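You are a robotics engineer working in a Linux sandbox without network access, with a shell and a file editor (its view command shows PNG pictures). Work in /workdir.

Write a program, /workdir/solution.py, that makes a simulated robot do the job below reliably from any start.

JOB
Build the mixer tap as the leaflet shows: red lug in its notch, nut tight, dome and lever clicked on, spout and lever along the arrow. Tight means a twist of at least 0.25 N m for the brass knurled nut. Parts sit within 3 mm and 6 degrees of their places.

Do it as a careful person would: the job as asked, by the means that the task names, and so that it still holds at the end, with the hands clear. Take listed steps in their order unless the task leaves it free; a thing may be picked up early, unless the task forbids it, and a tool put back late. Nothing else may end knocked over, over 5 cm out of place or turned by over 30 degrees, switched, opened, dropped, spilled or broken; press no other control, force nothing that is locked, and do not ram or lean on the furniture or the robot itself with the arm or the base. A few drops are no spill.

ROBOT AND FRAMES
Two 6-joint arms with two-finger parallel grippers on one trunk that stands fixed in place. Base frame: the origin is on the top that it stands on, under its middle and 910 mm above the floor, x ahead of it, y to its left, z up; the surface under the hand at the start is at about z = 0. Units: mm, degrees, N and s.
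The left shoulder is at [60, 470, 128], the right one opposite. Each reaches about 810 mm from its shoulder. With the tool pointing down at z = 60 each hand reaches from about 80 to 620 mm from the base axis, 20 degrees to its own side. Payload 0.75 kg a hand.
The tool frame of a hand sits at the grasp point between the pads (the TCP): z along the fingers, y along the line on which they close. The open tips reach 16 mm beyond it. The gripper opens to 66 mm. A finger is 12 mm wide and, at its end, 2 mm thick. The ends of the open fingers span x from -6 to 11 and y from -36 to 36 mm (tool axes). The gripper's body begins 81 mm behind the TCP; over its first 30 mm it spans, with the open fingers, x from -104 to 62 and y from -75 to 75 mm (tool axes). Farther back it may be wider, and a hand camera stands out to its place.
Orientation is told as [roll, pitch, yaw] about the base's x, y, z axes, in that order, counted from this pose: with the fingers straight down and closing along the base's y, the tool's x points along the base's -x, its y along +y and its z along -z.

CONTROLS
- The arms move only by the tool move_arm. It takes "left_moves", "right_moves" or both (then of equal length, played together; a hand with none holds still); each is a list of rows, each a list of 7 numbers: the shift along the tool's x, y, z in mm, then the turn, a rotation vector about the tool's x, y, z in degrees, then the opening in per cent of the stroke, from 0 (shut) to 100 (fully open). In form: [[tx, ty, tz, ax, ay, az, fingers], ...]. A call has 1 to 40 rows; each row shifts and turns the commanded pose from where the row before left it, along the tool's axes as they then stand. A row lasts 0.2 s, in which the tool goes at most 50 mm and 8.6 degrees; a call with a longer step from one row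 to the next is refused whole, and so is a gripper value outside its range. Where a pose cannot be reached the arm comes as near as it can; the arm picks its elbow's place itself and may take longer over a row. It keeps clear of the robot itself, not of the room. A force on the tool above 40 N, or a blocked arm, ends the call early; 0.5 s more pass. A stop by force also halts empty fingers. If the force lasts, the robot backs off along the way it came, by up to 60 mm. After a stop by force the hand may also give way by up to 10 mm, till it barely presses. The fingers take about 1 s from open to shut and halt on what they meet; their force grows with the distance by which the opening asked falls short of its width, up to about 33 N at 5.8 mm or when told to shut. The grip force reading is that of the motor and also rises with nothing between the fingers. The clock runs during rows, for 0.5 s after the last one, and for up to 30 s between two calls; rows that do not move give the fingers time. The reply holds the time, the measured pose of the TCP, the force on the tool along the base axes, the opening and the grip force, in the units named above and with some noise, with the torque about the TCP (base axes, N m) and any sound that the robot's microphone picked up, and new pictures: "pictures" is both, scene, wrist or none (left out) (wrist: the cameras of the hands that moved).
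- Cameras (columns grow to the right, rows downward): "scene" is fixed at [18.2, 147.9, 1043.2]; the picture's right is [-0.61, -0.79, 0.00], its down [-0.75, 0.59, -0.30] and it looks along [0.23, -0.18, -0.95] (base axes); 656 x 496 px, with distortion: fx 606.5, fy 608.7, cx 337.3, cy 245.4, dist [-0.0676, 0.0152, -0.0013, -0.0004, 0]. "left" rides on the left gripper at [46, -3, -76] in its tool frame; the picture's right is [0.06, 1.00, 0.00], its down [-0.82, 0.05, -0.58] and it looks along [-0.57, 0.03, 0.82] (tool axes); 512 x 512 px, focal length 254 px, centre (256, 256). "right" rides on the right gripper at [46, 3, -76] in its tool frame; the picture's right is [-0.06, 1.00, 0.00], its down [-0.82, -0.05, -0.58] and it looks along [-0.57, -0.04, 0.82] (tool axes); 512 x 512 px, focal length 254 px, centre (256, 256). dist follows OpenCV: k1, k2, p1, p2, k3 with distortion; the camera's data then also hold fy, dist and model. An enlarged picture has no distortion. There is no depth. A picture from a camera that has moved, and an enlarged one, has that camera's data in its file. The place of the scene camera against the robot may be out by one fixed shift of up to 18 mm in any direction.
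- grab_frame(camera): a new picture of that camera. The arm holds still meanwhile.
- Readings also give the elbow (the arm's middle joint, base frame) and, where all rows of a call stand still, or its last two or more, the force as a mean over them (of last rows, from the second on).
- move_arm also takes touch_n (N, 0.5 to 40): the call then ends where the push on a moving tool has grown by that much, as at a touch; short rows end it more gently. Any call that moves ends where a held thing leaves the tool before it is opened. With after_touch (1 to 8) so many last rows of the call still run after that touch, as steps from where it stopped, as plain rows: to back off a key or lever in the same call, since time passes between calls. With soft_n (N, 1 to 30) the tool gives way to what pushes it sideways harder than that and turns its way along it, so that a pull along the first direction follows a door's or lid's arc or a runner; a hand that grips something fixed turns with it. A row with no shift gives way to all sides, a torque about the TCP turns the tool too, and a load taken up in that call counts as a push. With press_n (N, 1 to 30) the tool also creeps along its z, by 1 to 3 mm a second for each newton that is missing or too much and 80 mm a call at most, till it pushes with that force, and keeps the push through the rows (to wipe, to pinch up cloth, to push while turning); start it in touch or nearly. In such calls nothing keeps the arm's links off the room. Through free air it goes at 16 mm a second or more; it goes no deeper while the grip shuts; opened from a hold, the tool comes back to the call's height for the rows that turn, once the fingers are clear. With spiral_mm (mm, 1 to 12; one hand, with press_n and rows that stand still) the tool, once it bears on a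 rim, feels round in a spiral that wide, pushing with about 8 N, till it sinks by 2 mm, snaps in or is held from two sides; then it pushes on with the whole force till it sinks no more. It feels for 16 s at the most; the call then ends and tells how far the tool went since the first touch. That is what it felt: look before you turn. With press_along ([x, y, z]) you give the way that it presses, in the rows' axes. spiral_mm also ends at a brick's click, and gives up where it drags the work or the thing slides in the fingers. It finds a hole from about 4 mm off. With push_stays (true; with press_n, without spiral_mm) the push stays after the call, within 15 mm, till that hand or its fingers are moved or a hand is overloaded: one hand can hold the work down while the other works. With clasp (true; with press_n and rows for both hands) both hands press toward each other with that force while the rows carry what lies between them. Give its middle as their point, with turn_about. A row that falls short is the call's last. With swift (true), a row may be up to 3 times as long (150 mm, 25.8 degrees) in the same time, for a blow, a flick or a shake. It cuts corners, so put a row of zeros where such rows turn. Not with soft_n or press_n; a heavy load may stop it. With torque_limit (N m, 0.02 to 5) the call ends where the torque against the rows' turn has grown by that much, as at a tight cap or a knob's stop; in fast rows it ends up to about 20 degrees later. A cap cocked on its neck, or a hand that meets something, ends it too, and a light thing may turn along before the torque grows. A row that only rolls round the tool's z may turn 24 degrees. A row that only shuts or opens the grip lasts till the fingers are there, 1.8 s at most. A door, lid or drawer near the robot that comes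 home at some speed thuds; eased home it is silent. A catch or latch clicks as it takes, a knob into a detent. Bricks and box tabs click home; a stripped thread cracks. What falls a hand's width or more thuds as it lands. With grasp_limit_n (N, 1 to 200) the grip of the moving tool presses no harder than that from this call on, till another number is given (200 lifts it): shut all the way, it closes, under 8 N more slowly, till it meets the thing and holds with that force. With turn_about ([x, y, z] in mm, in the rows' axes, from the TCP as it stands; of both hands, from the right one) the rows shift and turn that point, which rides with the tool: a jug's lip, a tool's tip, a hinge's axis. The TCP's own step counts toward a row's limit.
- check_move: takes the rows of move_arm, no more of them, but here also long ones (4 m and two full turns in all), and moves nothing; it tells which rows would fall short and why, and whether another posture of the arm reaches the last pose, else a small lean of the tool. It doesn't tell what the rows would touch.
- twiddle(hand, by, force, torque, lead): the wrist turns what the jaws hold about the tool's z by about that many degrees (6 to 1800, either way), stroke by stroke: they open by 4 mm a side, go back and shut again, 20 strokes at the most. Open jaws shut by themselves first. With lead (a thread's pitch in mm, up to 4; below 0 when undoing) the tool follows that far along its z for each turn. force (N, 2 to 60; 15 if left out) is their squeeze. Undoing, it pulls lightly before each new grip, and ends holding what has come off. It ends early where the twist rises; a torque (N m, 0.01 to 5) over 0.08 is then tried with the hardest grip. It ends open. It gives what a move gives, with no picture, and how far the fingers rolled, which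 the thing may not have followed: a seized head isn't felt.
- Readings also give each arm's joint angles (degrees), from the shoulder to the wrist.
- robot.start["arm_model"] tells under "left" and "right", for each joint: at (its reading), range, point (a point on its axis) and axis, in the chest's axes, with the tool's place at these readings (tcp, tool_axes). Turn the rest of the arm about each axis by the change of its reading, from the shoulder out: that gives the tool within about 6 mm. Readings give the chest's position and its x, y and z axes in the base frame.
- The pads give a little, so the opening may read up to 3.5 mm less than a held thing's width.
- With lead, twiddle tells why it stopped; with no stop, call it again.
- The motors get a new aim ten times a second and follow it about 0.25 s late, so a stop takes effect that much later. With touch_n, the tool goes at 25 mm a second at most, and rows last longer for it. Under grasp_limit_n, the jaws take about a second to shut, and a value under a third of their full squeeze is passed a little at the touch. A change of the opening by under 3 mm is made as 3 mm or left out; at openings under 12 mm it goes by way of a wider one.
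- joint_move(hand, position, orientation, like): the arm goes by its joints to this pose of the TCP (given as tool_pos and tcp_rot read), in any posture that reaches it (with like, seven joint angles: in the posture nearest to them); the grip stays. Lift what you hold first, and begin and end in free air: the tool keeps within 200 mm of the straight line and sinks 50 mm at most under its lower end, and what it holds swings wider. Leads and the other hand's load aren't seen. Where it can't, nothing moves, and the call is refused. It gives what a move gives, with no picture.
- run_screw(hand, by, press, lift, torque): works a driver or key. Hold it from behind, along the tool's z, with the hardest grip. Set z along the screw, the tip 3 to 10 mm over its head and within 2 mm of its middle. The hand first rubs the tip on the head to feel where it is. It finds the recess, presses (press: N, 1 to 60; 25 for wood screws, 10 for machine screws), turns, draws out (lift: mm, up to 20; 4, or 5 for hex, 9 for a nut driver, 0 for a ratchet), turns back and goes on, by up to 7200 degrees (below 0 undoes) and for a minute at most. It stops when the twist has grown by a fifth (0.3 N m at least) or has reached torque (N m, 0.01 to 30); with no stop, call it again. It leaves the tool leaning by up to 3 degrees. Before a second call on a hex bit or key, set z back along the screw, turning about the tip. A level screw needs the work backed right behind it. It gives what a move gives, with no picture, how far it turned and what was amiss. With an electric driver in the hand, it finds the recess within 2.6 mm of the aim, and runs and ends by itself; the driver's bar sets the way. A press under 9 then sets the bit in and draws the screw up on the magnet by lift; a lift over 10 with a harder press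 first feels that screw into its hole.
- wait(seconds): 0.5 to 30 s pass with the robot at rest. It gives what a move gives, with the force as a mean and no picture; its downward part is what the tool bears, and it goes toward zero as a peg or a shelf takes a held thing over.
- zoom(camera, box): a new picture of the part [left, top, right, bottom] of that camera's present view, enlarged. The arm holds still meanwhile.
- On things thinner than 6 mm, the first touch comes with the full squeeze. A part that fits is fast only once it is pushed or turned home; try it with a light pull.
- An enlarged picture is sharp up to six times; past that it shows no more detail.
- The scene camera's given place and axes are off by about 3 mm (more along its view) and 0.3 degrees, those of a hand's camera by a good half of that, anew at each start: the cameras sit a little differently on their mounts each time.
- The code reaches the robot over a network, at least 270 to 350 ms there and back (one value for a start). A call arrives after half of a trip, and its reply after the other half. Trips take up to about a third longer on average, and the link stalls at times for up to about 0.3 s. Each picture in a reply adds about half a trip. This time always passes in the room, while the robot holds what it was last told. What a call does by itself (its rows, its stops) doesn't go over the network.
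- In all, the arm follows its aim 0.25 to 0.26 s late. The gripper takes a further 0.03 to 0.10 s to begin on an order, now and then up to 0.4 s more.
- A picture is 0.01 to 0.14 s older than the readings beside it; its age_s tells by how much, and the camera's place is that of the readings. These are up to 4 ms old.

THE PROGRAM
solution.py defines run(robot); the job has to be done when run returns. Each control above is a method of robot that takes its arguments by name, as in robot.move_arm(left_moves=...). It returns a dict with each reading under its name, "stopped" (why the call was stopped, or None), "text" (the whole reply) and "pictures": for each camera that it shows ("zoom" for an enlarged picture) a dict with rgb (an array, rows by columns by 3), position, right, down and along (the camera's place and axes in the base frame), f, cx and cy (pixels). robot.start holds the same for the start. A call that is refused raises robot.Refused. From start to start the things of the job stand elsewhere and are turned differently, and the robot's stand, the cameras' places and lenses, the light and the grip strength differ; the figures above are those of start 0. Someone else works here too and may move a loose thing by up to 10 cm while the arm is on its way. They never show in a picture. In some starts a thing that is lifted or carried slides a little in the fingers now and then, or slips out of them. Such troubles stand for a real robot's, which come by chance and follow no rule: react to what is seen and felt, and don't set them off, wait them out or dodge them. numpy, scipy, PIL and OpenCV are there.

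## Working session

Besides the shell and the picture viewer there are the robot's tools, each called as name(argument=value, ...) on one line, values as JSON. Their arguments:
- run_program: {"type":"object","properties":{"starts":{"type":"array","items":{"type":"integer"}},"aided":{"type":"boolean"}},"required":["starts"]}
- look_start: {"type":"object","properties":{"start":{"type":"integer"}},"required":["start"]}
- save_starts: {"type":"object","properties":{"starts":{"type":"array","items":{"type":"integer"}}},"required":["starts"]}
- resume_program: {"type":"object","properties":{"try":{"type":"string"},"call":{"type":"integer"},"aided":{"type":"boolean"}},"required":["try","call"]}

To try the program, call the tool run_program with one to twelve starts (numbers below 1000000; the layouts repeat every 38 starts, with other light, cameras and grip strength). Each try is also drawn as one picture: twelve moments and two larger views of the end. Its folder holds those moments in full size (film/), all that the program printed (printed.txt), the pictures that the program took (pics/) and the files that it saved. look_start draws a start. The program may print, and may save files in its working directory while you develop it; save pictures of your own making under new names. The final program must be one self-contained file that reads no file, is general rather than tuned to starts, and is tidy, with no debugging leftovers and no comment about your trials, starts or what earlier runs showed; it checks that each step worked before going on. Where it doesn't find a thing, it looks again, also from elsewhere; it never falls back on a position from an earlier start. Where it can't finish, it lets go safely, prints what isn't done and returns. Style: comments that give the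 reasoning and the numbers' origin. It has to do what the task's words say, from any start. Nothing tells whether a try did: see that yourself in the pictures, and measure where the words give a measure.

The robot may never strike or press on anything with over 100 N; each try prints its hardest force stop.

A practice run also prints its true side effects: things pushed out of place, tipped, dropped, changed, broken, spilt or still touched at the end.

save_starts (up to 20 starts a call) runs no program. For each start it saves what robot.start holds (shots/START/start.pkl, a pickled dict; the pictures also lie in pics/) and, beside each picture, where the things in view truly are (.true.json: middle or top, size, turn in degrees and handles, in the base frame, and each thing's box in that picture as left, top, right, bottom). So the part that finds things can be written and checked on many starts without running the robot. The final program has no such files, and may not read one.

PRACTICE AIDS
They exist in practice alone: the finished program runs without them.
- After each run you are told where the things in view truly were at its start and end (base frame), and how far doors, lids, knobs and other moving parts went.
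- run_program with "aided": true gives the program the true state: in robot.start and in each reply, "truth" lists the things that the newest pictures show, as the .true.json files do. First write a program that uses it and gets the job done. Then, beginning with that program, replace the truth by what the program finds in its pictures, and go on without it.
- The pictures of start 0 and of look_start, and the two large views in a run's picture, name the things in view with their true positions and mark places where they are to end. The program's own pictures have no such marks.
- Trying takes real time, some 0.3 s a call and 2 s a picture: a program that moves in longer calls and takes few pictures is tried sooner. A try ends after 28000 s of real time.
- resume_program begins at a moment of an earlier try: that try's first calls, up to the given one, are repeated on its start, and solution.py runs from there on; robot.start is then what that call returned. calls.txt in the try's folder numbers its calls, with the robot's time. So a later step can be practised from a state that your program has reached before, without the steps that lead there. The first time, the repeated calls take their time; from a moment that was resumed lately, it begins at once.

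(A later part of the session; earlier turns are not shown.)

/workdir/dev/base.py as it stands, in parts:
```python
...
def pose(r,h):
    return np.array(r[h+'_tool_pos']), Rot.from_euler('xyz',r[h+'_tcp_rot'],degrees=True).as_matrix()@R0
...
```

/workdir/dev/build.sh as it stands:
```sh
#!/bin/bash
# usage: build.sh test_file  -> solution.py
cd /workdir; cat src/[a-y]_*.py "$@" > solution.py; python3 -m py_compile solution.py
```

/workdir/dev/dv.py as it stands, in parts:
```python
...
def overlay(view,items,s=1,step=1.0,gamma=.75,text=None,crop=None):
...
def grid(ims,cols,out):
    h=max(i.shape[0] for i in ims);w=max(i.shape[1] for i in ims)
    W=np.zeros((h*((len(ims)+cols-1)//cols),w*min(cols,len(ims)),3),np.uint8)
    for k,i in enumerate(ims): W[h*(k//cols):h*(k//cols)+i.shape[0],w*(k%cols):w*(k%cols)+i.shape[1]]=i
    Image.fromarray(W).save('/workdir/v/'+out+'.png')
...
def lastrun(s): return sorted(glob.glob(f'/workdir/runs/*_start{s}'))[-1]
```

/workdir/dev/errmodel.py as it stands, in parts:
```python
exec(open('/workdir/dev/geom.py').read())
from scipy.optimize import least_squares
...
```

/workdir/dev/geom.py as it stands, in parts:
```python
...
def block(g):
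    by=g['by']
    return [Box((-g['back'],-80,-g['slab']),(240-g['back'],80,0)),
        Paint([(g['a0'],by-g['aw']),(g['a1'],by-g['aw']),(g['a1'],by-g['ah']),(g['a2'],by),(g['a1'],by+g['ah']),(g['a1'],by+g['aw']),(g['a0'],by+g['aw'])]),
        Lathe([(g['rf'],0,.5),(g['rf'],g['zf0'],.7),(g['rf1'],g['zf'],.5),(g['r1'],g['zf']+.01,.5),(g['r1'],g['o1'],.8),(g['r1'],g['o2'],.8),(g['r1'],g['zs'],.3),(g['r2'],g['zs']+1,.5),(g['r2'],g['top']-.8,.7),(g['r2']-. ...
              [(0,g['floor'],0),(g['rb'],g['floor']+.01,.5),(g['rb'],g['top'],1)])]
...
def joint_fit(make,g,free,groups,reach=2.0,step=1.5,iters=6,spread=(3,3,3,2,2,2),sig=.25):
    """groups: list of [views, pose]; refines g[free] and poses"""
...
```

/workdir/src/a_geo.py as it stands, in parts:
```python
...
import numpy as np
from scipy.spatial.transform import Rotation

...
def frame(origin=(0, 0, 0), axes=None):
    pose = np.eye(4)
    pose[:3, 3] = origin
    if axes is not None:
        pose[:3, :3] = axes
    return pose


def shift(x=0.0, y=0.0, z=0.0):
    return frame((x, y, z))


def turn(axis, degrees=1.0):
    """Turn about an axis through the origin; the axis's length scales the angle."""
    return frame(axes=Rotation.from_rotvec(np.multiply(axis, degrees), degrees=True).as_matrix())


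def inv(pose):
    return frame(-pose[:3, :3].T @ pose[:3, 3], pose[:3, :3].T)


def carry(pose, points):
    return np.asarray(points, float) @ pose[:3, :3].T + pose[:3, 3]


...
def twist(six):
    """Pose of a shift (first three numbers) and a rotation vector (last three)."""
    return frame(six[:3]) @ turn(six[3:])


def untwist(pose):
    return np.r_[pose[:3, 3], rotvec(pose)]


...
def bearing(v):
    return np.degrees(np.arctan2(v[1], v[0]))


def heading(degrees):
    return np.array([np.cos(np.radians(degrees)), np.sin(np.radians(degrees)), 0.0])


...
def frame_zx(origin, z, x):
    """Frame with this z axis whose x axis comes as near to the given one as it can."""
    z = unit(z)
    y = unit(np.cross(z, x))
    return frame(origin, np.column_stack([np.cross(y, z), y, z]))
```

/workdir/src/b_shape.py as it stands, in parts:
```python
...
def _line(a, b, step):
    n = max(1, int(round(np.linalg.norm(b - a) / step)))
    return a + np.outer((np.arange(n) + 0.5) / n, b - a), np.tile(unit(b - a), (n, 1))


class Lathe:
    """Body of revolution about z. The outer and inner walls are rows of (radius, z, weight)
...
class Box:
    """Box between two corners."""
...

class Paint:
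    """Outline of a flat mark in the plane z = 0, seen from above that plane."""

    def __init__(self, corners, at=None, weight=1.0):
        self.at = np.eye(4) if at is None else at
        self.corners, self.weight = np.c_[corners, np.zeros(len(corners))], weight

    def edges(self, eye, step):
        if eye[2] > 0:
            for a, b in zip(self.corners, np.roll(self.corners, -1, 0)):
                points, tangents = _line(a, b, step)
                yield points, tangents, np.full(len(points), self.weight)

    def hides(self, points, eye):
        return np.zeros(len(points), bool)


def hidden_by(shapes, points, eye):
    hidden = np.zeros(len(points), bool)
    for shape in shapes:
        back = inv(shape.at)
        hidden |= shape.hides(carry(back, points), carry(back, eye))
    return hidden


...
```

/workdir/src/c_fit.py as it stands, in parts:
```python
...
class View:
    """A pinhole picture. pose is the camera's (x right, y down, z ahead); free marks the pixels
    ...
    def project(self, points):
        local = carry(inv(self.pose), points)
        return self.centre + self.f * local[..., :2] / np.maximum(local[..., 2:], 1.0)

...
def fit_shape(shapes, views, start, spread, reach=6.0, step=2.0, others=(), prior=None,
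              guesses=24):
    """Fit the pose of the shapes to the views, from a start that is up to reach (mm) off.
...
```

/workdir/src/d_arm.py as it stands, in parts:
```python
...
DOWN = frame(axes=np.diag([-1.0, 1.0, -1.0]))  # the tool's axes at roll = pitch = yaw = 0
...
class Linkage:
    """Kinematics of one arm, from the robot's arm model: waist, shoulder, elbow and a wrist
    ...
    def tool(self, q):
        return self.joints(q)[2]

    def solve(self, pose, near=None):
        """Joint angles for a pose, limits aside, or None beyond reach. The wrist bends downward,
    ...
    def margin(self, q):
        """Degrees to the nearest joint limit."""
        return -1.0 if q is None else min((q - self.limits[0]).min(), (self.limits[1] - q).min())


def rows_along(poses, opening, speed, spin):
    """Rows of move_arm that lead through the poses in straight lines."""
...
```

View /workdir/v/a.png

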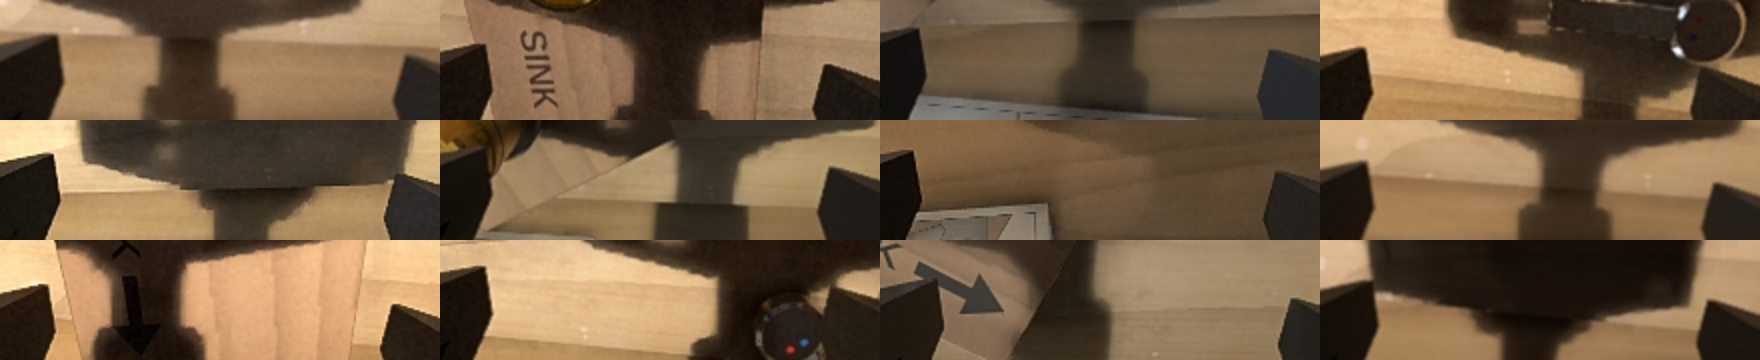

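```bash
cd /workdir && python3 - <<'E'
s=open('src/b_shape.py').read()
a=s.index('class Paint:');b=s.index('def hidden_by')
s=s[:a]+'''class Wire:
    """A chain of edges that hides nothing. With a face, it is a mark seen from that side only."""

    def __init__(self, corners, weight=1.0, face=None):
        self.at = np.eye(4)
        self.corners, self.weight, self.face = np.array(corners, float), weight, face

    def edges(self, eye, step):
        if self.face is None or (eye - self.corners[0]) @ self.face > 0:
            for a, b in zip(self.corners, self.corners[1:]):
                points, tangents = _line(a, b, step)
                yield points, tangents, np.full(len(points), self.weight)

    def hides(self, points, eye):
        return np.zeros(len(points), bool)


'''+s[b:]
open('src/b_shape.py','w').write(s)
s=open('dev/geom.py').read()
s=s.replace("Paint([(g['a0']","Wire([(*p,0) for p in [(g['a0']").replace("(g['a0'],by+g['aw'])]),","(g['a0'],by+g['aw']),(g['a0'],by-g['aw'])]],face=Z),")
s+='''
MOUNT={h:frame_zx((46.46,-2.78*s,-76.1),(-0.574,0.0343*s,0.8181),(0.0597*s,0.9982,0)) for h,s in(('left',1),('right',-1))}
def fingers(g,gap):
    out=[]
    for s in(1,-1):
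        f=lambda x,y,z:(x,s*(gap/2+y),z)
        out.append(Wire([f(21.6,g['oy'],-39),f(g['ax'],g['ay'],16)]))
        out.append(Wire([f(g['ax'],g['ty'],g['az']),f(g['bx'],g['ty'],g['bz'])],2))
        out.append(Wire([f(g['bx'],g['ty'],g['bz']),f(g['cx'],g['cy'],-55)]))
    return out
'''
open('dev/geom.py','w').write(s)
E
python3 - <<'E'
exec(open('/workdir/dev/geom.py').read())
g=dict(oy=20,ax=10.4,ay=1.5,ty=0,az=16,bx=0,bz=16,cx=-21.5,cy=7)
gr=[]
for s in range(40):
    d=pickle.load(open(f'/workdir/shots/{s}/start.pkl','rb'))
    for h in('left','right'): gr.append([[View(d['pictures'][h],MOUNT[h])],np.eye(4)])
best=[]
for oy in(10,14,18,22,26,30):
    g['oy']=oy;best.append(np.mean([fit_shape(fingers(g,66),x[0],x[1],(1.5,1.5,1.5,.2,.2,.2),reach=4).score for x in gr[:12]]))
g['oy']=(10,14,18,22,26,30)[np.argmax(best)];print(np.array(best))
for x in gr: x[1]=fit_shape(fingers(g,66),x[0],x[1],(1.5,1.5,1.5,.2,.2,.2),reach=4).pose
for it in range(3):
    joint_fit(lambda g:fingers(g,66),g,['oy','ax','ay','ty','bx','cx','cy'],gr,reach=1.5,spread=(1.5,1.5,1.5,.2,.2,.2),iters=3)
    F=[fit_shape(fingers(g,66),x[0],np.eye(4),(1.5,1.5,1.5,.2,.2,.2),reach=4) for x in gr]
    P=np.array([untwist(f.pose) for f in F]);m=P.mean(0);print(m,P.std(0),np.sqrt(np.diag(F[0].cov)))
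    g['ax']+=m[0];g['bx']+=m[0];g['cx']+=m[0];g['az']+=m[2];g['bz']+=m[2]
    for x,f in zip(gr,F): x[1]=f.pose@shift(-m[0],0,-m[2])
print(g);print(np.percentile([f.score for f in F],[0,10,50]),P[:6,:3])
ims=[]
for h in('left','right'):
    P=pickle.load(open(lastrun(2)+f'/fingers_{h}.pkl','rb'))
    for p in P:
        v=View(p[2],MOUNT[h]);f=fit_shape(fingers(g,p[0]),[v,View(p[3],MOUNT[h])],np.eye(4),(1.5,1.5,1.5,.2,.2,.2),reach=4);print(h,untwist(f.pose),f.score)
        ims.append(overlay(v,[(fingers(g,p[0]),f.pose)],step=.7)[150:])
grid(ims[:3],3,'a')
E
```

```text
[0.28 0.26 0.27 0.42 0.49 0.4 ]
score [0.44 0.85 0.9 ] {'oy': (25.97, 0.66), 'ax': (9.95, 0.52), 'ay': (3.26, 1.91), 'ty': (0.17, 0.07), 'bx': (0.42, 0.2), 'cx': (-23.23, 1.08), 'cy': (6.28, 0.56)}
[-2.05 -0.2  -0.11 -0.01  0.07 -0.01] [1.5  1.03 1.75 0.05 0.04 0.06] [0.11 0.09 0.29 0.14 0.17 0.13]
score [0.48 0.85 0.9 ] {'oy': (19.86, 0.65), 'ax': (8.45, 0.49), 'ay': (2.94, 1.78), 'ty': (-0.02, 0.07), 'bx': (-0.98, 0.19), 'cx': (-23.56, 1.06), 'cy': (5.5, 0.56)}
[-0.65 -0.23 -0.38 -0.    0.05 -0.01] [1.61 0.9  1.82 0.06 0.04 0.07] [0.11 0.09 0.29 0.14 0.16 0.14]
score [0.73 0.85 0.91] {'oy': (18.85, 0.64), 'ax': (8.41, 0.48), 'ay': (2.0, 1.73), 'ty': (-0.27, 0.07), 'bx': (-1.01, 0.19), 'cx': (-22.96, 1.06), 'cy': (4.98, 0.55)}
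[-0.28 -0.23 -0.66 -0.    0.06 -0.01] [1.59 0.9  1.8  0.06 0.04 0.07] [0.11 0.09 0.29 0.14 0.16 0.14]
{'oy': np.float64(18.854806599073086), 'ax': np.float64(8.124712466047368), 'ay': np.float64(2.004087310834646), 'ty': np.float64(-0.2671012263735518), 'az': np.float64(14.858640462902065), 'bx': np.float64(-1.290536059730031), 'bz': np.float64(14.858640462902065), 'cx': np.float64(-23.239753731739295), 'cy': np.float64(4.978181719136585)}
[0.68 0.76 0.84] [[ 0.91  1.52 -1.11]
 [-0.71  0.5  -1.86]
 [-1.76 -1.44  0.56]
 [ 0.91  0.29 -0.45]
 [ 1.84 -1.73 -0.85]
 [-1.6  -0.48  1.12]]
left [ 1.98 -1.72 -0.43 -0.05  0.06  0.07] 0.8065344435615869
left [ 2.4  -1.7  -1.45 -0.06 -0.04  0.09] 0.5963887650271732
left [ 2.76 -1.79 -1.66 -0.09 -0.1   0.05] 0.37556443971506354
right [-1.48 -0.47  1.61  0.03  0.13 -0.05] 0.7799449109646364
right [-0.93 -0.45  0.35  0.05 -0.02 -0.09] 0.6501124065872816
right [ 0.33 -0.18 -1.97  0.23 -0.14 -0.11] 0.4788926881217179
```

View /workdir/v/a.png

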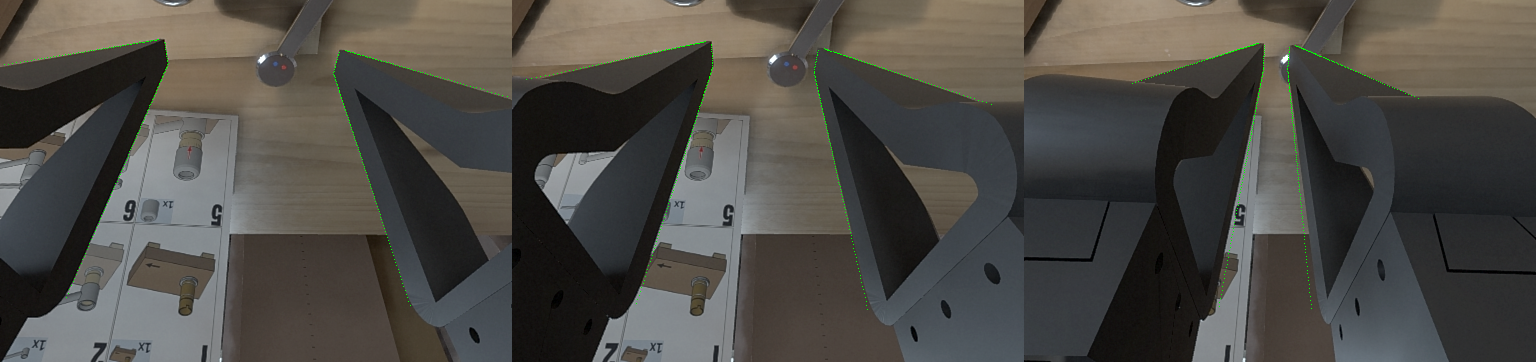

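```bash
cd /workdir && python3 - <<'E'
exec(open('/workdir/dev/geom.py').read())
g=dict(oy=21,ax=10.35,ay=1.0,ty=0,az=15.85,bx=0.3,bz=15.85,cx=-21.5,cy=6.9)
S=(1.5,1.5,1.5,.2,.2,.2)
# stereo per finger
for s in(1,-1):
    gr=[]
    for st in(0,2):
        for h in('left','right'):
            P=pickle.load(open(lastrun(st)+f'/fingers_{h}.pkl','rb'))
            vs=[View(p[k],shift(0,-s*p[0]/2)@MOUNT[h]) for p in P for k in(2,3)]
            mk=lambda g:fingers(g,0)[:3] if s==1 else fingers(g,0)[3:]
            gr.append([vs,fit_shape(mk(g),vs,np.eye(4),S,reach=4).pose])
    gg=dict(g);joint_fit(mk,gg,['oy','ay','bx','bz','cx','cy'],gr,reach=1.5,spread=S,iters=8)
    print(np.array([x[1][:3,3] for x in gr]).tolist().__repr__()[:0],np.array([x[1][:3,3] for x in gr]).ravel())
    if s==1: g1=gg
g={k:(g1[k]+gg[k])/2 for k in g}
vs=[View(pickle.load(open(f'/workdir/shots/{s}/start.pkl','rb'))['pictures'][h],MOUNT[h]) for s in range(40) for h in('left','right')]
for it in range(3):
    F=[fit_shape(fingers(g,66),[v],np.eye(4),S,reach=4) for v in vs]
    P=np.array([untwist(f.pose) for f in F]);m=P.mean(0);print(m,P.std(0),np.percentile([f.score for f in F],[0,10,50]),P[[0,1,4,5],:3].ravel())
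    print({k:round(float(v),2) for k,v in g.items()});break
E
```

```text
score [0.73 0.82 0.86] {'oy': (26.14, 0.77), 'ay': (2.09, 0.78), 'bx': (0.63, 0.31), 'bz': (15.81, 0.71), 'cx': (-25.38, 0.62), 'cy': (7.9, 0.27)}
 [-1.18  1.54 -0.5  -2.85  0.34 -1.18 -0.21 -1.83 -0.26 -3.58 -0.69  1.82]
score [0.75 0.88 0.9 ] {'oy': (25.71, 0.77), 'ay': (1.74, 0.77), 'bx': (0.61, 0.31), 'bz': (15.56, 0.71), 'cx': (-25.35, 0.62), 'cy': (7.82, 0.27)}
 [-0.89  1.85 -0.62 -2.82  0.57 -1.14  0.05 -1.53 -0.23 -3.74 -0.46  2.11]
[-2.1  -0.32  0.09 -0.01  0.15 -0.  ] [1.45 1.03 1.68 0.06 0.04 0.07] [0.25 0.56 0.7 ] [-1.26  1.67 -0.19 -2.98  0.44 -0.88 -0.32 -1.69  0.24 -3.82 -0.54  1.99]
{'oy': 25.93, 'ax': 10.35, 'ay': 1.91, 'ty': 0.0, 'az': 15.85, 'bx': 0.62, 'bz': 15.68, 'cx': -25.36, 'cy': 7.86}
```

```bash
cd /workdir && cat >> src/d_arm.py <<'E'
def finger_edges(gap):
    """Outline of the fingers as the hand's camera sees it, in the tool's axes. The corners were
    triangulated from pictures at several openings."""
    wires = []
    for side in (1, -1):
        back, nose, tip, heel, root = [(x, side * (gap / 2 + y), z) for x, y, z in (
            (19.5, 25.9, -39), (8.25, 1.9, 16), (8.25, 0, 15.9), (-1.5, 0, 15.8), (-27.5, 7.9, -55))]
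        wires += [Wire([back, nose]), Wire([tip, heel], 2.0), Wire([heel, root])]
    return wires


class Hand:
    """One arm with its gripper and camera. All poses are true ones: the joints' zero errors and
    the camera's seat, once measured, are applied to the readings and taken off the commands."""

    # A joint stays this many degrees behind its command, by friction (measured with small moves).
    DRAG = np.array([0.17, 0.58, 0.40, 0.15, 0.20, 0.15])

    def __init__(self, robot, name):
        self.robot, self.name = robot, name
        self.side = 1 if name == "left" else -1
        self.links = Linkage(robot.start["arm_model"][name], robot.start["chest position"][2] * Z)
        self.zero = np.zeros(6)
        self.lag = np.zeros(6)
        self.opening = 100.0
        self.read(robot.start)
        # The camera's place as the task gives it. A picture's stated pose is this one, carried by
        # the readings, plus a fixed error; so a picture also tells the readings of its moment.
        self.nominal = frame_zx((46.46, -2.78 * self.side, -76.1), (-0.574, 0.0343 * self.side, 0.8181),
                                (0.0597 * self.side, 0.9982, 0))
        self.mount = self.nominal
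        stated, carried = View(robot.start["pictures"][name]).pose, self.links.tool(self.q) @ self.nominal
        self.stated_error = carried[:3, 3] - stated[:3, 3], carried[:3, :3] @ stated[:3, :3].T

    def read(self, reply):
        self.reply = reply
        self.gap = reply[self.name + "_finger_gap"]
        self.force = np.array(reply.get(self.name + "_mean force", reply[self.name + "_force"]))
        axes = Rotation.from_euler("xyz", reply[self.name + "_tcp_rot"], degrees=True).as_matrix()
        self.q = np.array(reply[self.name + "_joint angles"])[Linkage.MOVING]
        self._refine(frame(reply[self.name + "_tool_pos"], axes) @ DOWN)

    def _refine(self, pose):
        """The pose is read more finely than the joints (0.1 degree is 0.7 mm at arm's length)."""
        q = self.links.solve(pose, self.q)
        if q is not None and np.abs(q - self.q).max() < 2:
            self.q = q

    @property
    def joints(self):
        return self.q + self.zero

    @property
    def pose(self):
        return self.links.tool(self.joints)

    def call(self, control, **options):
        """Any control that moves the arm by its own devices; the lag is unknown afterwards."""
        self.read(getattr(self.robot, control)(**options))
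        self.lag = np.zeros(6)
        return self.reply

    def follow(self, path, speed=30.0, spin=7.0, rest=1, **options):
        """Go through these true joint angles, speed mm and spin degrees a row at most. Each joint
        is told to go on by its drag. Gives the reason of a stop, or None."""
        here, lag, aims = self.q, self.lag, [self.q + self.lag]
        for q in path:
            way = q - self.zero - here
            lag = np.where(np.abs(way) > 0.03, np.sign(way) * self.DRAG, lag)
            here = q - self.zero
            aims.append(here + lag)
        rows = rows_along([self.links.tool(q) for q in aims], self.opening, speed, spin)
        rows += [[0.0] * 6 + [float(self.opening)]] * rest
        for part in np.array_split(rows, (len(rows) + 39) // 40):
            if self.call("move_arm", **{self.name + "_moves": part.tolist()}, **options)["stopped"]:
                return self.reply["stopped"]
        self.lag = np.clip(aims[-1] - self.q, -self.DRAG, self.DRAG)
        return None

    def line(self, goal, speed=15.0, spin=5.0, **options):
        """Go to a pose in a straight line."""
        path = straight(self.links, self.joints, goal, speed, spin)
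        if path is None:
            raise Trouble("a pose is out of reach")
        return self.follow(path, speed * 1.5, spin * 1.5, **options)

    def settle(self, goal, within=0.4):
        """Correct by the readings until the tool is at the goal (1 degree counts as 0.6 mm)."""
        for _ in range(7):
            miss = untwist(inv(goal) @ self.pose)
            if np.linalg.norm(miss * [1, 1, 0.5, 0.6, 0.6, 0.6]) < within:
                break
            self.line(goal, 6.0, 2.0, rest=2)
        return miss

    def grip(self, opening, **options):
        self.opening = float(np.clip(opening, 0, 100))
        lag = self.lag
        self.call("move_arm", **{self.name + "_moves": [[0.0] * 6 + [self.opening]] * 3}, **options)
        self.lag = lag
        return self.gap

    def look(self, points=None, border=6.0):
        """A picture; with points, an enlarged one that holds them and a border (mm) round them."""
        if points is None:
            picture = self.robot.grab_frame(camera=self.name)["pictures"][self.name]
        else:
            camera = self.pose @ self.mount
            local = carry(inv(camera), np.reshape(points, (-1, 3)))
            pixels = np.clip(256 + 254 * local[:, :2] / np.maximum(local[:, 2:], 20), 0, 512)
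            half = int(np.clip(np.ptp(pixels, axis=0).max() / 2 + 254 * border / max(local[:, 2].min(), 40),
                               48, 256))
            u, v = np.clip((pixels.min(0) + pixels.max(0)) / 2, half, 512 - half).astype(int).tolist()
            picture = self.robot.zoom(camera=self.name,
                                      box=[u - half, v - half, u + half, v + half])["pictures"]["zoom"]
        return self.view(picture)

    def view(self, picture):
        stated = View(picture).pose
        offset, axes = self.stated_error
        self._refine(frame(stated[:3, 3] + offset, axes @ stated[:3, :3]) @ inv(self.nominal))
        view = View(picture, self.pose @ self.mount)
        view.q = self.q
        for side in (1, -1):
            # Each finger's outline, 2 mm generous, continued out of the picture.
            outline = [(x, side * (self.gap / 2 + y), z) for x, y, z in (
                (10, -2, 18), (21, 26, -37), (31, 26, -45), (31, 150, -45), (-60, 150, -70),
                (-60, 8, -70), (-28, 6, -55), (-3, -2, 17))]
            cv2.fillPoly(view.free, [view.project(carry(self.pose, outline)).astype(np.int32)], 0)
        return view


def straight(links, q, goal, speed=15.0, spin=5.0):
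    """Joint angles along the straight line from the posture q to a pose, or None."""
    start = links.tool(q)
    way = untwist(inv(start) @ goal)
    n = max(1, int(np.ceil(max(np.linalg.norm(way[:3]) / speed, np.linalg.norm(way[3:]) / spin))))
    path = [q]
    for k in range(1, n + 1):
        path.append(links.solve(start @ twist(way * k / n), path[-1]))
        if links.margin(path[-1]) < 0:
            return None
    return path[1:]


def swing(links, q, goal, speed=30.0, spin=7.0):
    """Joint angles of an even move of all joints, in steps that fit into one row each."""
    poses = [links.tool(q + (goal - q) * k / 8) for k in range(9)]
    steps = np.array([untwist(inv(a) @ b) for a, b in zip(poses, poses[1:])])
    n = int(8.5 * max(np.linalg.norm(steps[:, :3], axis=1).max() / speed,
                      np.linalg.norm(steps[:, 3:], axis=1).max() / spin)) + 1
    return [q + (goal - q) * k / n for k in range(1, n + 1)]


class Trouble(Exception):
    """A step has gone wrong."""


E
cat > src/e_parts.py <<'E'
# ---------------------------------------------------------------------------------------------
# The parts, as measured in enlarged pictures
# ---------------------------------------------------------------------------------------------
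def disc(x, y, z, radius, weight):
    return Wire([(x, y, z) + radius * heading(a) for a in range(0, 361, 45)], weight, face=Z)


def make_block(g):
    y = g['by']
    return [Box((-60, -80, -36.5), (180, 80, 0)),
            Wire([(x, y + side, 0) for x, side in ((115.5, -3.8), (145, -3.8), (145, -13.7), (165.5, 0),
                                                   (145, 13.7), (145, 3.8), (115.5, 3.8), (115.5, -3.8))], 1.5, face=Z),
            Lathe([(g['rf'],0,.5),(g['rf'],g['zf0'],.7),(g['rf1'],g['zf'],.5),(g['r1'],g['zf']+.01,.5),(g['r1'],g['o1'],.8),(g['r1'],g['o2'],.8),(g['r1'],g['zs'],.3),(g['r2'],g['zs']+1,.5),(g['r2'],g['top']-.8,.7),(g['r2']-.8,g['top'],.3)],
              [(0,g['floor'],0),(g['rb'],g['floor']+.01,.5),(g['rb'],g['top'],1)])]
def make_cartridge(g):
    return [Lathe([(g['r'],0,.7),(g['r'],g['blue'],1.5),(g['r'],g['h']-1,.3),(g['r']-1,g['h'],.3),(g['rc'],g['h']+.01,.6),(g['rc'],g['hc']-.8,.3),(g['rc']-.8,g['hc'],.3)]),
            Box((-g['s'],-g['s'],g['hc']),(g['s'],g['s'],g['hs']),1.2),
            Box((g['r']-.5,-g['lw'],g['l0']),(g['lr'],g['lw'],g['l1']),1.5),
            Box((g['rc'],-g['sw'],g['l1']),(g['r']+.3,g['sw'],g['h']+.3),1.5)]
def make_nut(g):
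    return [Lathe([(g['r0'],0,1),(g['r'],g['h'],1)],[(g['rb'],0,1),(g['rb'],g['hb'],0),(g['rh'],g['hb']+.01,.6),(g['rh'],g['h'],1.5)],outline=.7)]
def make_dome(g):
    return [Lathe([(g['r'],0,.7),(g['r1'],g['z1'],0),(g['r2'],g['z2'],0),(g['r3'],g['z3'],0),(g['rh']+.01,g['h'],0)],[(g['rb'],0,1),(g['rb'],g['hb']-8,0),(g['rh'],g['hb'],.6),(g['rh'],g['h'],1.5)],outline=.7)]
def make_lever(g):
    return [Lathe([(g['r'],0,.7),(g['r'],g['z1'],1),(g['r2'],g['h'],.6)],outline=.4),
            Box((0,-g['w'],-g['t']),(g['len'],g['w'],0),1,shift(22,0,g['zb'])@turn(Y,-g['slope'])),
            disc(g['dx'],g['dy'],g['h'],g['dr'],2),disc(g['dx'],-g['dy'],g['h'],g['dr'],2)]
def make_spout(g):
    return [Lathe([(g['r'],0,1),(g['r'],g['h'],1)],[(g['rb'],0,1.2),(g['rb'],g['h'],1.2)],outline=.7),
            Lathe([(g['rt'],0,0),(g['rt'],g['lt'],0)],at=shift(26,0,g['zt'])@turn(Y,90-g['slope']),outline=.7),
            Lathe([(g['ra'],g['z0'],.8),(g['ra'],g['z1'],.4),(g['ro'],g['z1']+2,.4),(g['ro'],g['z2'],.8),(g['ro2'],g['z3'],.8)],at=shift(g['x']),outline=.7)]
GEO=dict(
 block=dict(by=-45.4,rf=28.8,zf0=6.8,rf1=27.5,zf=8.8,r1=22,o1=18.9,o2=55,zs=63.8,r2=20.8,top=93,floor=65,rb=18.3),
 cartridge=dict(r=17.5,blue=12,h=40,rc=12,hc=48,s=4.5,hs=66,lw=3.5,l0=21,l1=29,lr=20.5,sw=2.5),
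 nut=dict(r0=23.3,r=23.5,h=28,rb=21.3,hb=25,rh=13),
 dome=dict(r=27,r1=26.8,z1=43,r2=25.2,z2=49,r3=21,z3=53,rh=16,h=54.5,rb=24,hb=50),
 lever=dict(r=22.5,z1=20,r2=20,h=24,w=9.5,t=6,len=77,zb=22,slope=11,dx=8,dy=5,dr=2.3),
 spout=dict(r=26.5,h=56,rb=22.6,rt=9.5,lt=160,zt=31,slope=24,ra=11.5,z0=70,z1=78,ro=13,z2=112,ro2=10,z3=116,x=185.5))
MAKE=dict(block=make_block,cartridge=make_cartridge,nut=make_nut,dome=make_dome,lever=make_lever,spout=make_spout)
SHAPES={k:MAKE[k](GEO[k]) for k in GEO}
BLOCK_TOP = 66.0


E
cat > src/f_calib.py <<'E'
# ---------------------------------------------------------------------------------------------
# Calibration
# ---------------------------------------------------------------------------------------------
def moved_spread(cov, pose):
    """The covariance of a twist given in the axes of `pose`, seen from the axes it is given in."""
    both = np.zeros((6, 6))
    both[:3, :3] = both[3:, 3:] = pose[:3, :3]
    both[:3, 3:] = np.radians(np.cross(pose[:3, 3], pose[:3, :3].T).T)
    return both @ cov @ both.T


def camera_doubt(pose, view, mm, degrees):
    """Doubt in a thing's pose that comes from doubt in the camera's."""
    return moved_spread(np.diag([mm ** 2] * 3 + [degrees ** 2] * 3), inv(pose) @ view.pose)


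def seat_camera(hand, views, gap):
    """The camera sits up to 3 mm off its nominal place; the fingers in its pictures tell where."""
    bare = [View({"rgb": v.rgb, "f": v.f, "cx": v.centre[0], "cy": v.centre[1]}, hand.nominal) for v in views]
    fit = fit_shape(finger_edges(gap), bare, np.eye(4), (1.6, 1.2, 1.8, 0.15, 0.15, 0.15), reach=4.5)
    hand.mount = inv(fit.pose) @ hand.nominal
    return fit


def zero_joints(sightings, block):
    """Find the joints' zero errors and the block's pose from sightings (hand, joint readings,
    block's pose in the camera's axes, its covariance). Gives the block's pose."""
    hands = list({hand.name: hand for hand, *_ in sightings}.values())
    # The errors are large at the wrist only; the block may tip by 3 degrees over the board's edge.
    doubt = np.r_[[50, 50, 4, 2.5, 2.5, 20], np.tile([0.7, 0.5, 0.5, 3, 3, 3], len(hands))]
    floor = np.diag(np.square([0.4, 0.4, 0.5, 0.25, 0.25, 0.15]))
    whiten = [np.linalg.inv(np.linalg.cholesky(cov + floor)) for *_, cov in sightings]

    def misses(p):
        back = inv(block @ twist(p[:6]))
        zeros = dict(zip(hands, p[6:].reshape(-1, 6)))
        return np.concatenate([p / doubt] + [
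            w @ untwist(back @ hand.links.tool(q + zeros[hand]) @ hand.mount @ seen)
            for (hand, q, seen, _), w in zip(sightings, whiten)])

    p = least_squares(misses, np.zeros(len(doubt)), loss="soft_l1", f_scale=2.0).x
    for hand, zero in zip(hands, p[6:].reshape(-1, 6)):
        hand.zero = zero
    return block @ twist(p[:6]), misses(p)[len(p):].reshape(-1, 6)


def aimed(hand, target, distance, azimuth, slant, row=120, roll=0.0):
    """Tool pose from which the camera sees the target in this row of its picture. The line of
    sight is slant degrees off straight down; the fingers lie toward the azimuth."""
    dip = np.degrees(np.arctan((256 - row) / 254))
    sight = turn(Z, azimuth) @ turn(X, roll) @ turn(Y, -slant)
    camera = sight @ turn(Y, -dip) @ frame(axes=np.column_stack([Y, X, -Z]))
    camera[:3, 3] = target + distance * sight[:3, 2]
    return camera @ inv(hand.mount)


E
sed -i 's/^from scipy.spatial.transform import Rotation/from scipy.optimize import least_squares\nfrom scipy.spatial.transform import Rotation/' src/a_geo.py
cat > dev/t_common.py <<'E'
import pickle,os
np.set_printoptions(precision=2,suppress=True,linewidth=170)
LOG=open('log.txt','w')
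def log(*a): print(*a,file=LOG,flush=True)
NAMES={'tap body block':'block','tap cartridge':'cartridge','swivel spout':'spout','brass knurled nut':'nut','chrome dome cover':'dome','tap lever':'lever'}
def truth(r): return {NAMES.get(t['name'],t['name']):t for t in r.get('truth',[])}
def travel(h,T):
    q=h.links.solve(T)
    if h.links.margin(q)<2: return False
    r=h.follow(swing(h.links,h.joints,q),33,8)
    if r: log('STOP',r)
    return True
def park(h): travel(h,frame([300,h.side*470,280])@DOWN)
def tab(view): return {'rgb':view.rgb,'f':view.f,'cx':view.centre[0],'cy':view.centre[1],'pose':view.pose,'free':np.packbits(view.free)}
def aided_calib(robot):
    H=[Hand(robot,'left'),Hand(robot,'right')]
    T=truth(robot.start);t=T['block'];B=frame((*t['centre'][:2],BLOCK_TOP))@turn(Z,t['yaw'])@shift(-60)
    S=[]
    for h in H: park(h)
    for h in H:
        V=[];tgt=carry(B,[30,0,20]);rad=bearing(tgt-h.links.shoulder)
        for az,sl in((rad-60,25),(rad,28),(rad+70,25),(rad+140,0)):
            while not travel(h,aimed(h,tgt,290,az,sl)) and sl<50: sl+=5
            V.append(h.look())
        f=seat_camera(h,V,66);log(h.name,'seat',untwist(f.pose),f.score)
        for v in V:
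            v.pose=h.links.tool(v.q)@h.mount
            f=fit_shape(SHAPES['block'],[v],B,camera_doubt(B,v,8,4),reach=35,step=4,guesses=200)
            f=fit_shape(SHAPES['block'],[v],f.pose,camera_doubt(B,v,8,4),reach=3)
            S.append((h,v.q,inv(v.pose)@f.pose,f.cov));log(' block',round(f.score,2),untwist(inv(B)@f.pose))
        park(h)
    B2,m=zero_joints(S,B);log('B',untwist(inv(B)@B2),'rms',np.sqrt((m**2).mean(1)),H[0].zero,H[1].zero)
    T.update(truth(robot.grab_frame(camera='scene')))
    return H,B2,T
E
cat > dev/t_close.py <<'E'
def run(robot):
    H,B,T=aided_calib(robot)
    out=[];rng=np.random.default_rng(0)
    for name in('block','cartridge','nut','dome','lever','spout'):
        c=np.array(T[name]['centre']) if name!='block' else carry(B,[0,0,55])
        h=min(H,key=lambda h:np.linalg.norm(c-h.links.shoulder));rad=bearing(c-h.links.shoulder)
        size={'spout':120,'lever':62,'block':50}.get(name,32)
        travel(h,frame([250,h.side*230,260])@DOWN)
        for az,sl in((-100,20),(-50,38),(0,10),(0,45),(50,38),(110,25)):
            P=aimed(h,c,{'spout':260,'block':200}.get(name,215),rad+az,sl)
            if P[2,3]<(200 if np.linalg.norm(P[:2,3]-B[:2,3])<170 else 110) or P[0,3]>450 or P[0,3]<110: continue
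            if not travel(h,P): continue
            t0=h.reply['time_s'];m=h.settle(P);log(name,'settle',m,round(h.reply['time_s']-t0,1))
            out.append((name,tab(h.look([c],size))))
        travel(h,frame([250,h.side*230,260])@DOWN);park(h)
    pickle.dump((B,T,out),open('close.pkl','wb'))
E
dev/build.sh dev/t_common.py dev/t_close.py
```

```text
(no output)
```

run_program(starts=[13,12,0], aided=true)

```text
start 13: the program ran to its end; ended at 525 s after 298 calls; force stops 0; side effects: none; picture: runs/010_start13/film.png
truly, at the start (base frame, mm): tap body block middle [297.0, 7.0, 84.0], turned -18.0 degrees; tap cartridge middle [281.0, 172.0, 42.0], turned 44.0 degrees; swivel spout middle [289.0, -200.0, 67.0], turned -2.0 degrees; brass knurled nut middle [297.0, 290.0, 23.0], turned -3.0 degrees; chrome dome cover middle [163.0, 291.0, 36.0], turned 82.0 degrees; tap lever middle [437.0, 307.0, 28.0], turned -64.0 degrees; tap parts board middle [291.0, 0.0, 40.0], turned -92.0 degrees; tap leaflet middle [589.0, -48.0, 133.0], turned -93.0 degrees
truly, at the end (base frame, mm): tap body block middle [297.0, 7.0, 84.0], turned -18.0 degrees; tap cartridge middle [281.0, 172.0, 42.0], turned 44.0 degrees; swivel spout middle [289.0, -200.0, 67.0], turned -2.0 degrees; brass knurled nut middle [297.0, 290.0, 23.0], turned -3.0 degrees; chrome dome cover middle [163.0, 291.0, 36.0], turned 82.0 degrees; tap lever middle [437.0, 307.0, 28.0], turned -64.0 degrees

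start 12: the program ran to its end; ended at 446 s after 246 calls; force stops 0; side effects: none; picture: runs/010_start12/film.png
truly, at the start (base frame, mm): tap body block middle [201.0, 4.0, 84.0], turned -92.0 degrees; tap cartridge middle [58.0, 135.0, 16.0], turned -100.0 degrees; swivel spout middle [285.0, -242.0, 30.0], turned -13.0 degrees; brass knurled nut middle [279.0, 269.0, 23.0], turned 134.0 degrees; chrome dome cover middle [280.0, 171.0, 36.0], turned 179.0 degrees; tap lever middle [352.0, 294.0, 28.0], turned 87.0 degrees; tap parts board middle [241.0, 2.0, 40.0], turned -92.0 degrees; tap leaflet middle [555.0, 12.0, 133.0], turned -83.0 degrees
truly, at the end (base frame, mm): tap body block middle [201.0, 4.0, 84.0], turned -92.0 degrees; tap cartridge middle [58.0, 135.0, 16.0], turned -100.0 degrees; swivel spout middle [285.0, -242.0, 30.0], turned -13.0 degrees; brass knurled nut middle [279.0, 269.0, 23.0], turned 134.0 degrees; chrome dome cover middle [280.0, 171.0, 36.0], turned 179.0 degrees; tap lever middle [352.0, 294.0, 28.0], turned 87.0 degrees

start 0: the program ran to its end; ended at 514 s after 282 calls; force stops 0; side effects: none; picture: runs/010_start0/film.png
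truly, at the start (base frame, mm): tap body block middle [226.0, -31.0, 84.0], turned -19.0 degrees; tap cartridge middle [195.0, 138.0, 42.0], turned -85.0 degrees; swivel spout middle [295.0, -255.0, 34.0], turned 154.0 degrees; brass knurled nut middle [258.0, 241.0, 23.0], turned 177.0 degrees; chrome dome cover middle [295.0, 152.0, 36.0], turned 71.0 degrees; tap lever middle [344.0, 345.0, 28.0], turned 91.0 degrees; tap parts board middle [289.0, -15.0, 40.0], turned -91.0 degrees; tap leaflet middle [612.0, -30.0, 133.0], turned -98.0 degrees
truly, at the end (base frame, mm): tap body block middle [226.0, -31.0, 84.0], turned -19.0 degrees; tap cartridge middle [195.0, 138.0, 42.0], turned -85.0 degrees; swivel spout middle [295.0, -255.0, 34.0], turned 154.0 degrees; brass knurled nut middle [258.0, 241.0, 23.0], turned 177.0 degrees; chrome dome cover middle [295.0, 152.0, 36.0], turned 71.0 degrees; tap lever middle [344.0, 345.0, 28.0], turned 91.0 degrees
```

```bash
cd /workdir && cat $(ls -d runs/*_start13 | tail -1)/log.txt; grep -h '^B\|seat' $(ls -d runs/*_start12 | tail -1)/log.txt $(ls -d runs/*_start0 | tail -1)/log.txt
```

```text
left seat [ 0.37 -1.44 -1.8   0.13  0.23  0.08] 0.6463851567880089
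 block 0.43 [-0.5  -0.75  1.3   0.06 -0.1   0.63]
 block 0.41 [ 1.23 -1.08  2.02 -0.24 -0.31  0.43]
 block 0.38 [ 0.99 -0.16  3.18 -0.59 -0.49  0.6 ]
 block 0.39 [-0.03  0.88  0.53 -0.23 -0.31  0.8 ]
right seat [-1.86 -0.41  2.13  0.01  0.24 -0.17] 0.6467782458870657
 block 0.38 [ 10.1  -15.69  -2.3   -3.25  -1.32   1.39]
 block 0.43 [  8.93 -14.58  -7.34  -2.65  -1.35   2.28]
 block 0.42 [  3.81 -14.02  -4.4   -1.39  -0.53   2.83]
 block 0.41 [  3.78 -14.04  -4.53  -1.38  -0.51   2.86]
B [ 4.03  3.01  0.31 -0.21 -0.19 -0.15] rms [1.14 1.19 0.91 1.44 1.39 0.84 1.28 1.3 ] [-0.79  0.12  0.16  0.35 -0.2  -1.5 ] [ 0.09  0.13 -0.56  0.45 -1.89  2.71]
block settle [-0.79 -1.41 -0.66  0.28 -0.14 -0.13] 10.1
block settle [ 0.88 -0.37  0.38 -0.02  0.12 -0.09] 10.4
block settle [-1.09  0.54 -3.12  0.   -0.6  -0.07] 10.1
block settle [ 1.42  0.74  2.01  0.13  0.46 -0.07] 10.5
block settle [-0.35 -0.88  0.23  0.38 -0.24  0.06] 10.2
block settle [ 0.91 -0.68  1.03 -0.02  0.05 -0.09] 10.5
cartridge settle [-0.57 -0.43  0.53  0.05  0.04 -0.06] 10.3
cartridge settle [-0.33 -0.77 -1.22  0.12 -0.13 -0.18] 10.1
nut settle [-0.3  -0.08  0.32 -0.   -0.02  0.03] 5.8
nut settle [ 0.75 -0.62 -0.57  0.07  0.03  0.05] 10.2
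nut settle [ 0.5  -0.66  0.    0.14  0.19  0.09] 10.1
nut settle [ 1.45 -0.33  2.08 -0.04  0.67  0.11] 10.3
nut settle [-0.25  0.23 -0.21  0.16 -0.01 -0.11] 4.4
nut settle [ 0.14 -0.79  0.21 -0.02  0.18 -0.25] 10.1
dome settle [ 0.4  -0.67 -0.43 -0.2   0.09 -0.3 ] 10.2
dome settle [ 0.2  -0.06  0.81  0.32 -0.03 -0.17] 10.2
dome settle [ 0.2  -0.28 -0.25  0.23 -0.01 -0.05] 7.2
dome settle [-0.69 -0.8   0.25  0.2  -0.02  0.17] 10.1
dome settle [ 0.6   0.24 -0.33 -0.07 -0.05 -0.01] 10.2
lever settle [ 1.27  0.17 -0.81 -0.09  0.27 -0.  ] 10.4
lever settle [-1.14 -0.07 -1.23 -0.13 -0.44  0.14] 10.2
lever settle [-1.16 -0.84 -0.66 -0.07 -0.3  -0.04] 10.3
lever settle [-1.03 -1.16 -2.02  0.07 -0.44  0.15] 10.6
lever settle [ 0.54 -1.8  -1.55  0.54 -0.02 -0.11] 10.4
lever settle [ 0.21 -1.45 -2.58  0.53  0.18 -0.46] 10.4
spout settle [ 0.33  0.16  0.2   0.07  0.01 -0.05] 4.4
spout settle [ 0.02  0.02  0.04 -0.1  -0.07 -0.1 ] 1.4
spout settle [ 0.49 -1.34  0.37  0.29  0.23 -0.11] 10.1
spout settle [0.66 0.17 1.1  0.1  0.29 0.03] 10.2
spout settle [ 1.42 -0.23  0.48 -0.33  0.01  0.31] 10.1
spout settle [ 0.02 -0.4  -1.57  0.1  -0.   -0.26] 10.4
left seat [ 1.34 -1.68 -2.01  0.1   0.23  0.05] 0.5826056931434754
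right seat [-1.26 -0.93  3.28 -0.06  0.24 -0.12] 0.652645374918283
B [ 2.49  2.07  1.16  0.51 -0.49 -0.83] rms [1.74 1.48 0.72 1.03 0.81 0.54 0.77 0.54] [ 0.04 -0.16  0.04 -0.28 -0.13  2.58] [-1.05 -0.12 -0.55  0.9   2.38 -0.  ]
left seat [ 0.86  1.72 -0.41  0.01  0.25  0.09] 0.6349761293856582
right seat [-0.92  0.42 -0.95 -0.01  0.2  -0.03] 0.6383329925958
B [ 4.82  4.13  1.4   0.12 -0.13 -0.17] rms [0.82 0.42 0.57 1.51 1.19 0.87 0.93 2.18] [ 0.09  0.15 -0.06 -2.7   0.19 -1.83] [-0.35 -0.54  0.09  2.03 -2.21  0.69]
```

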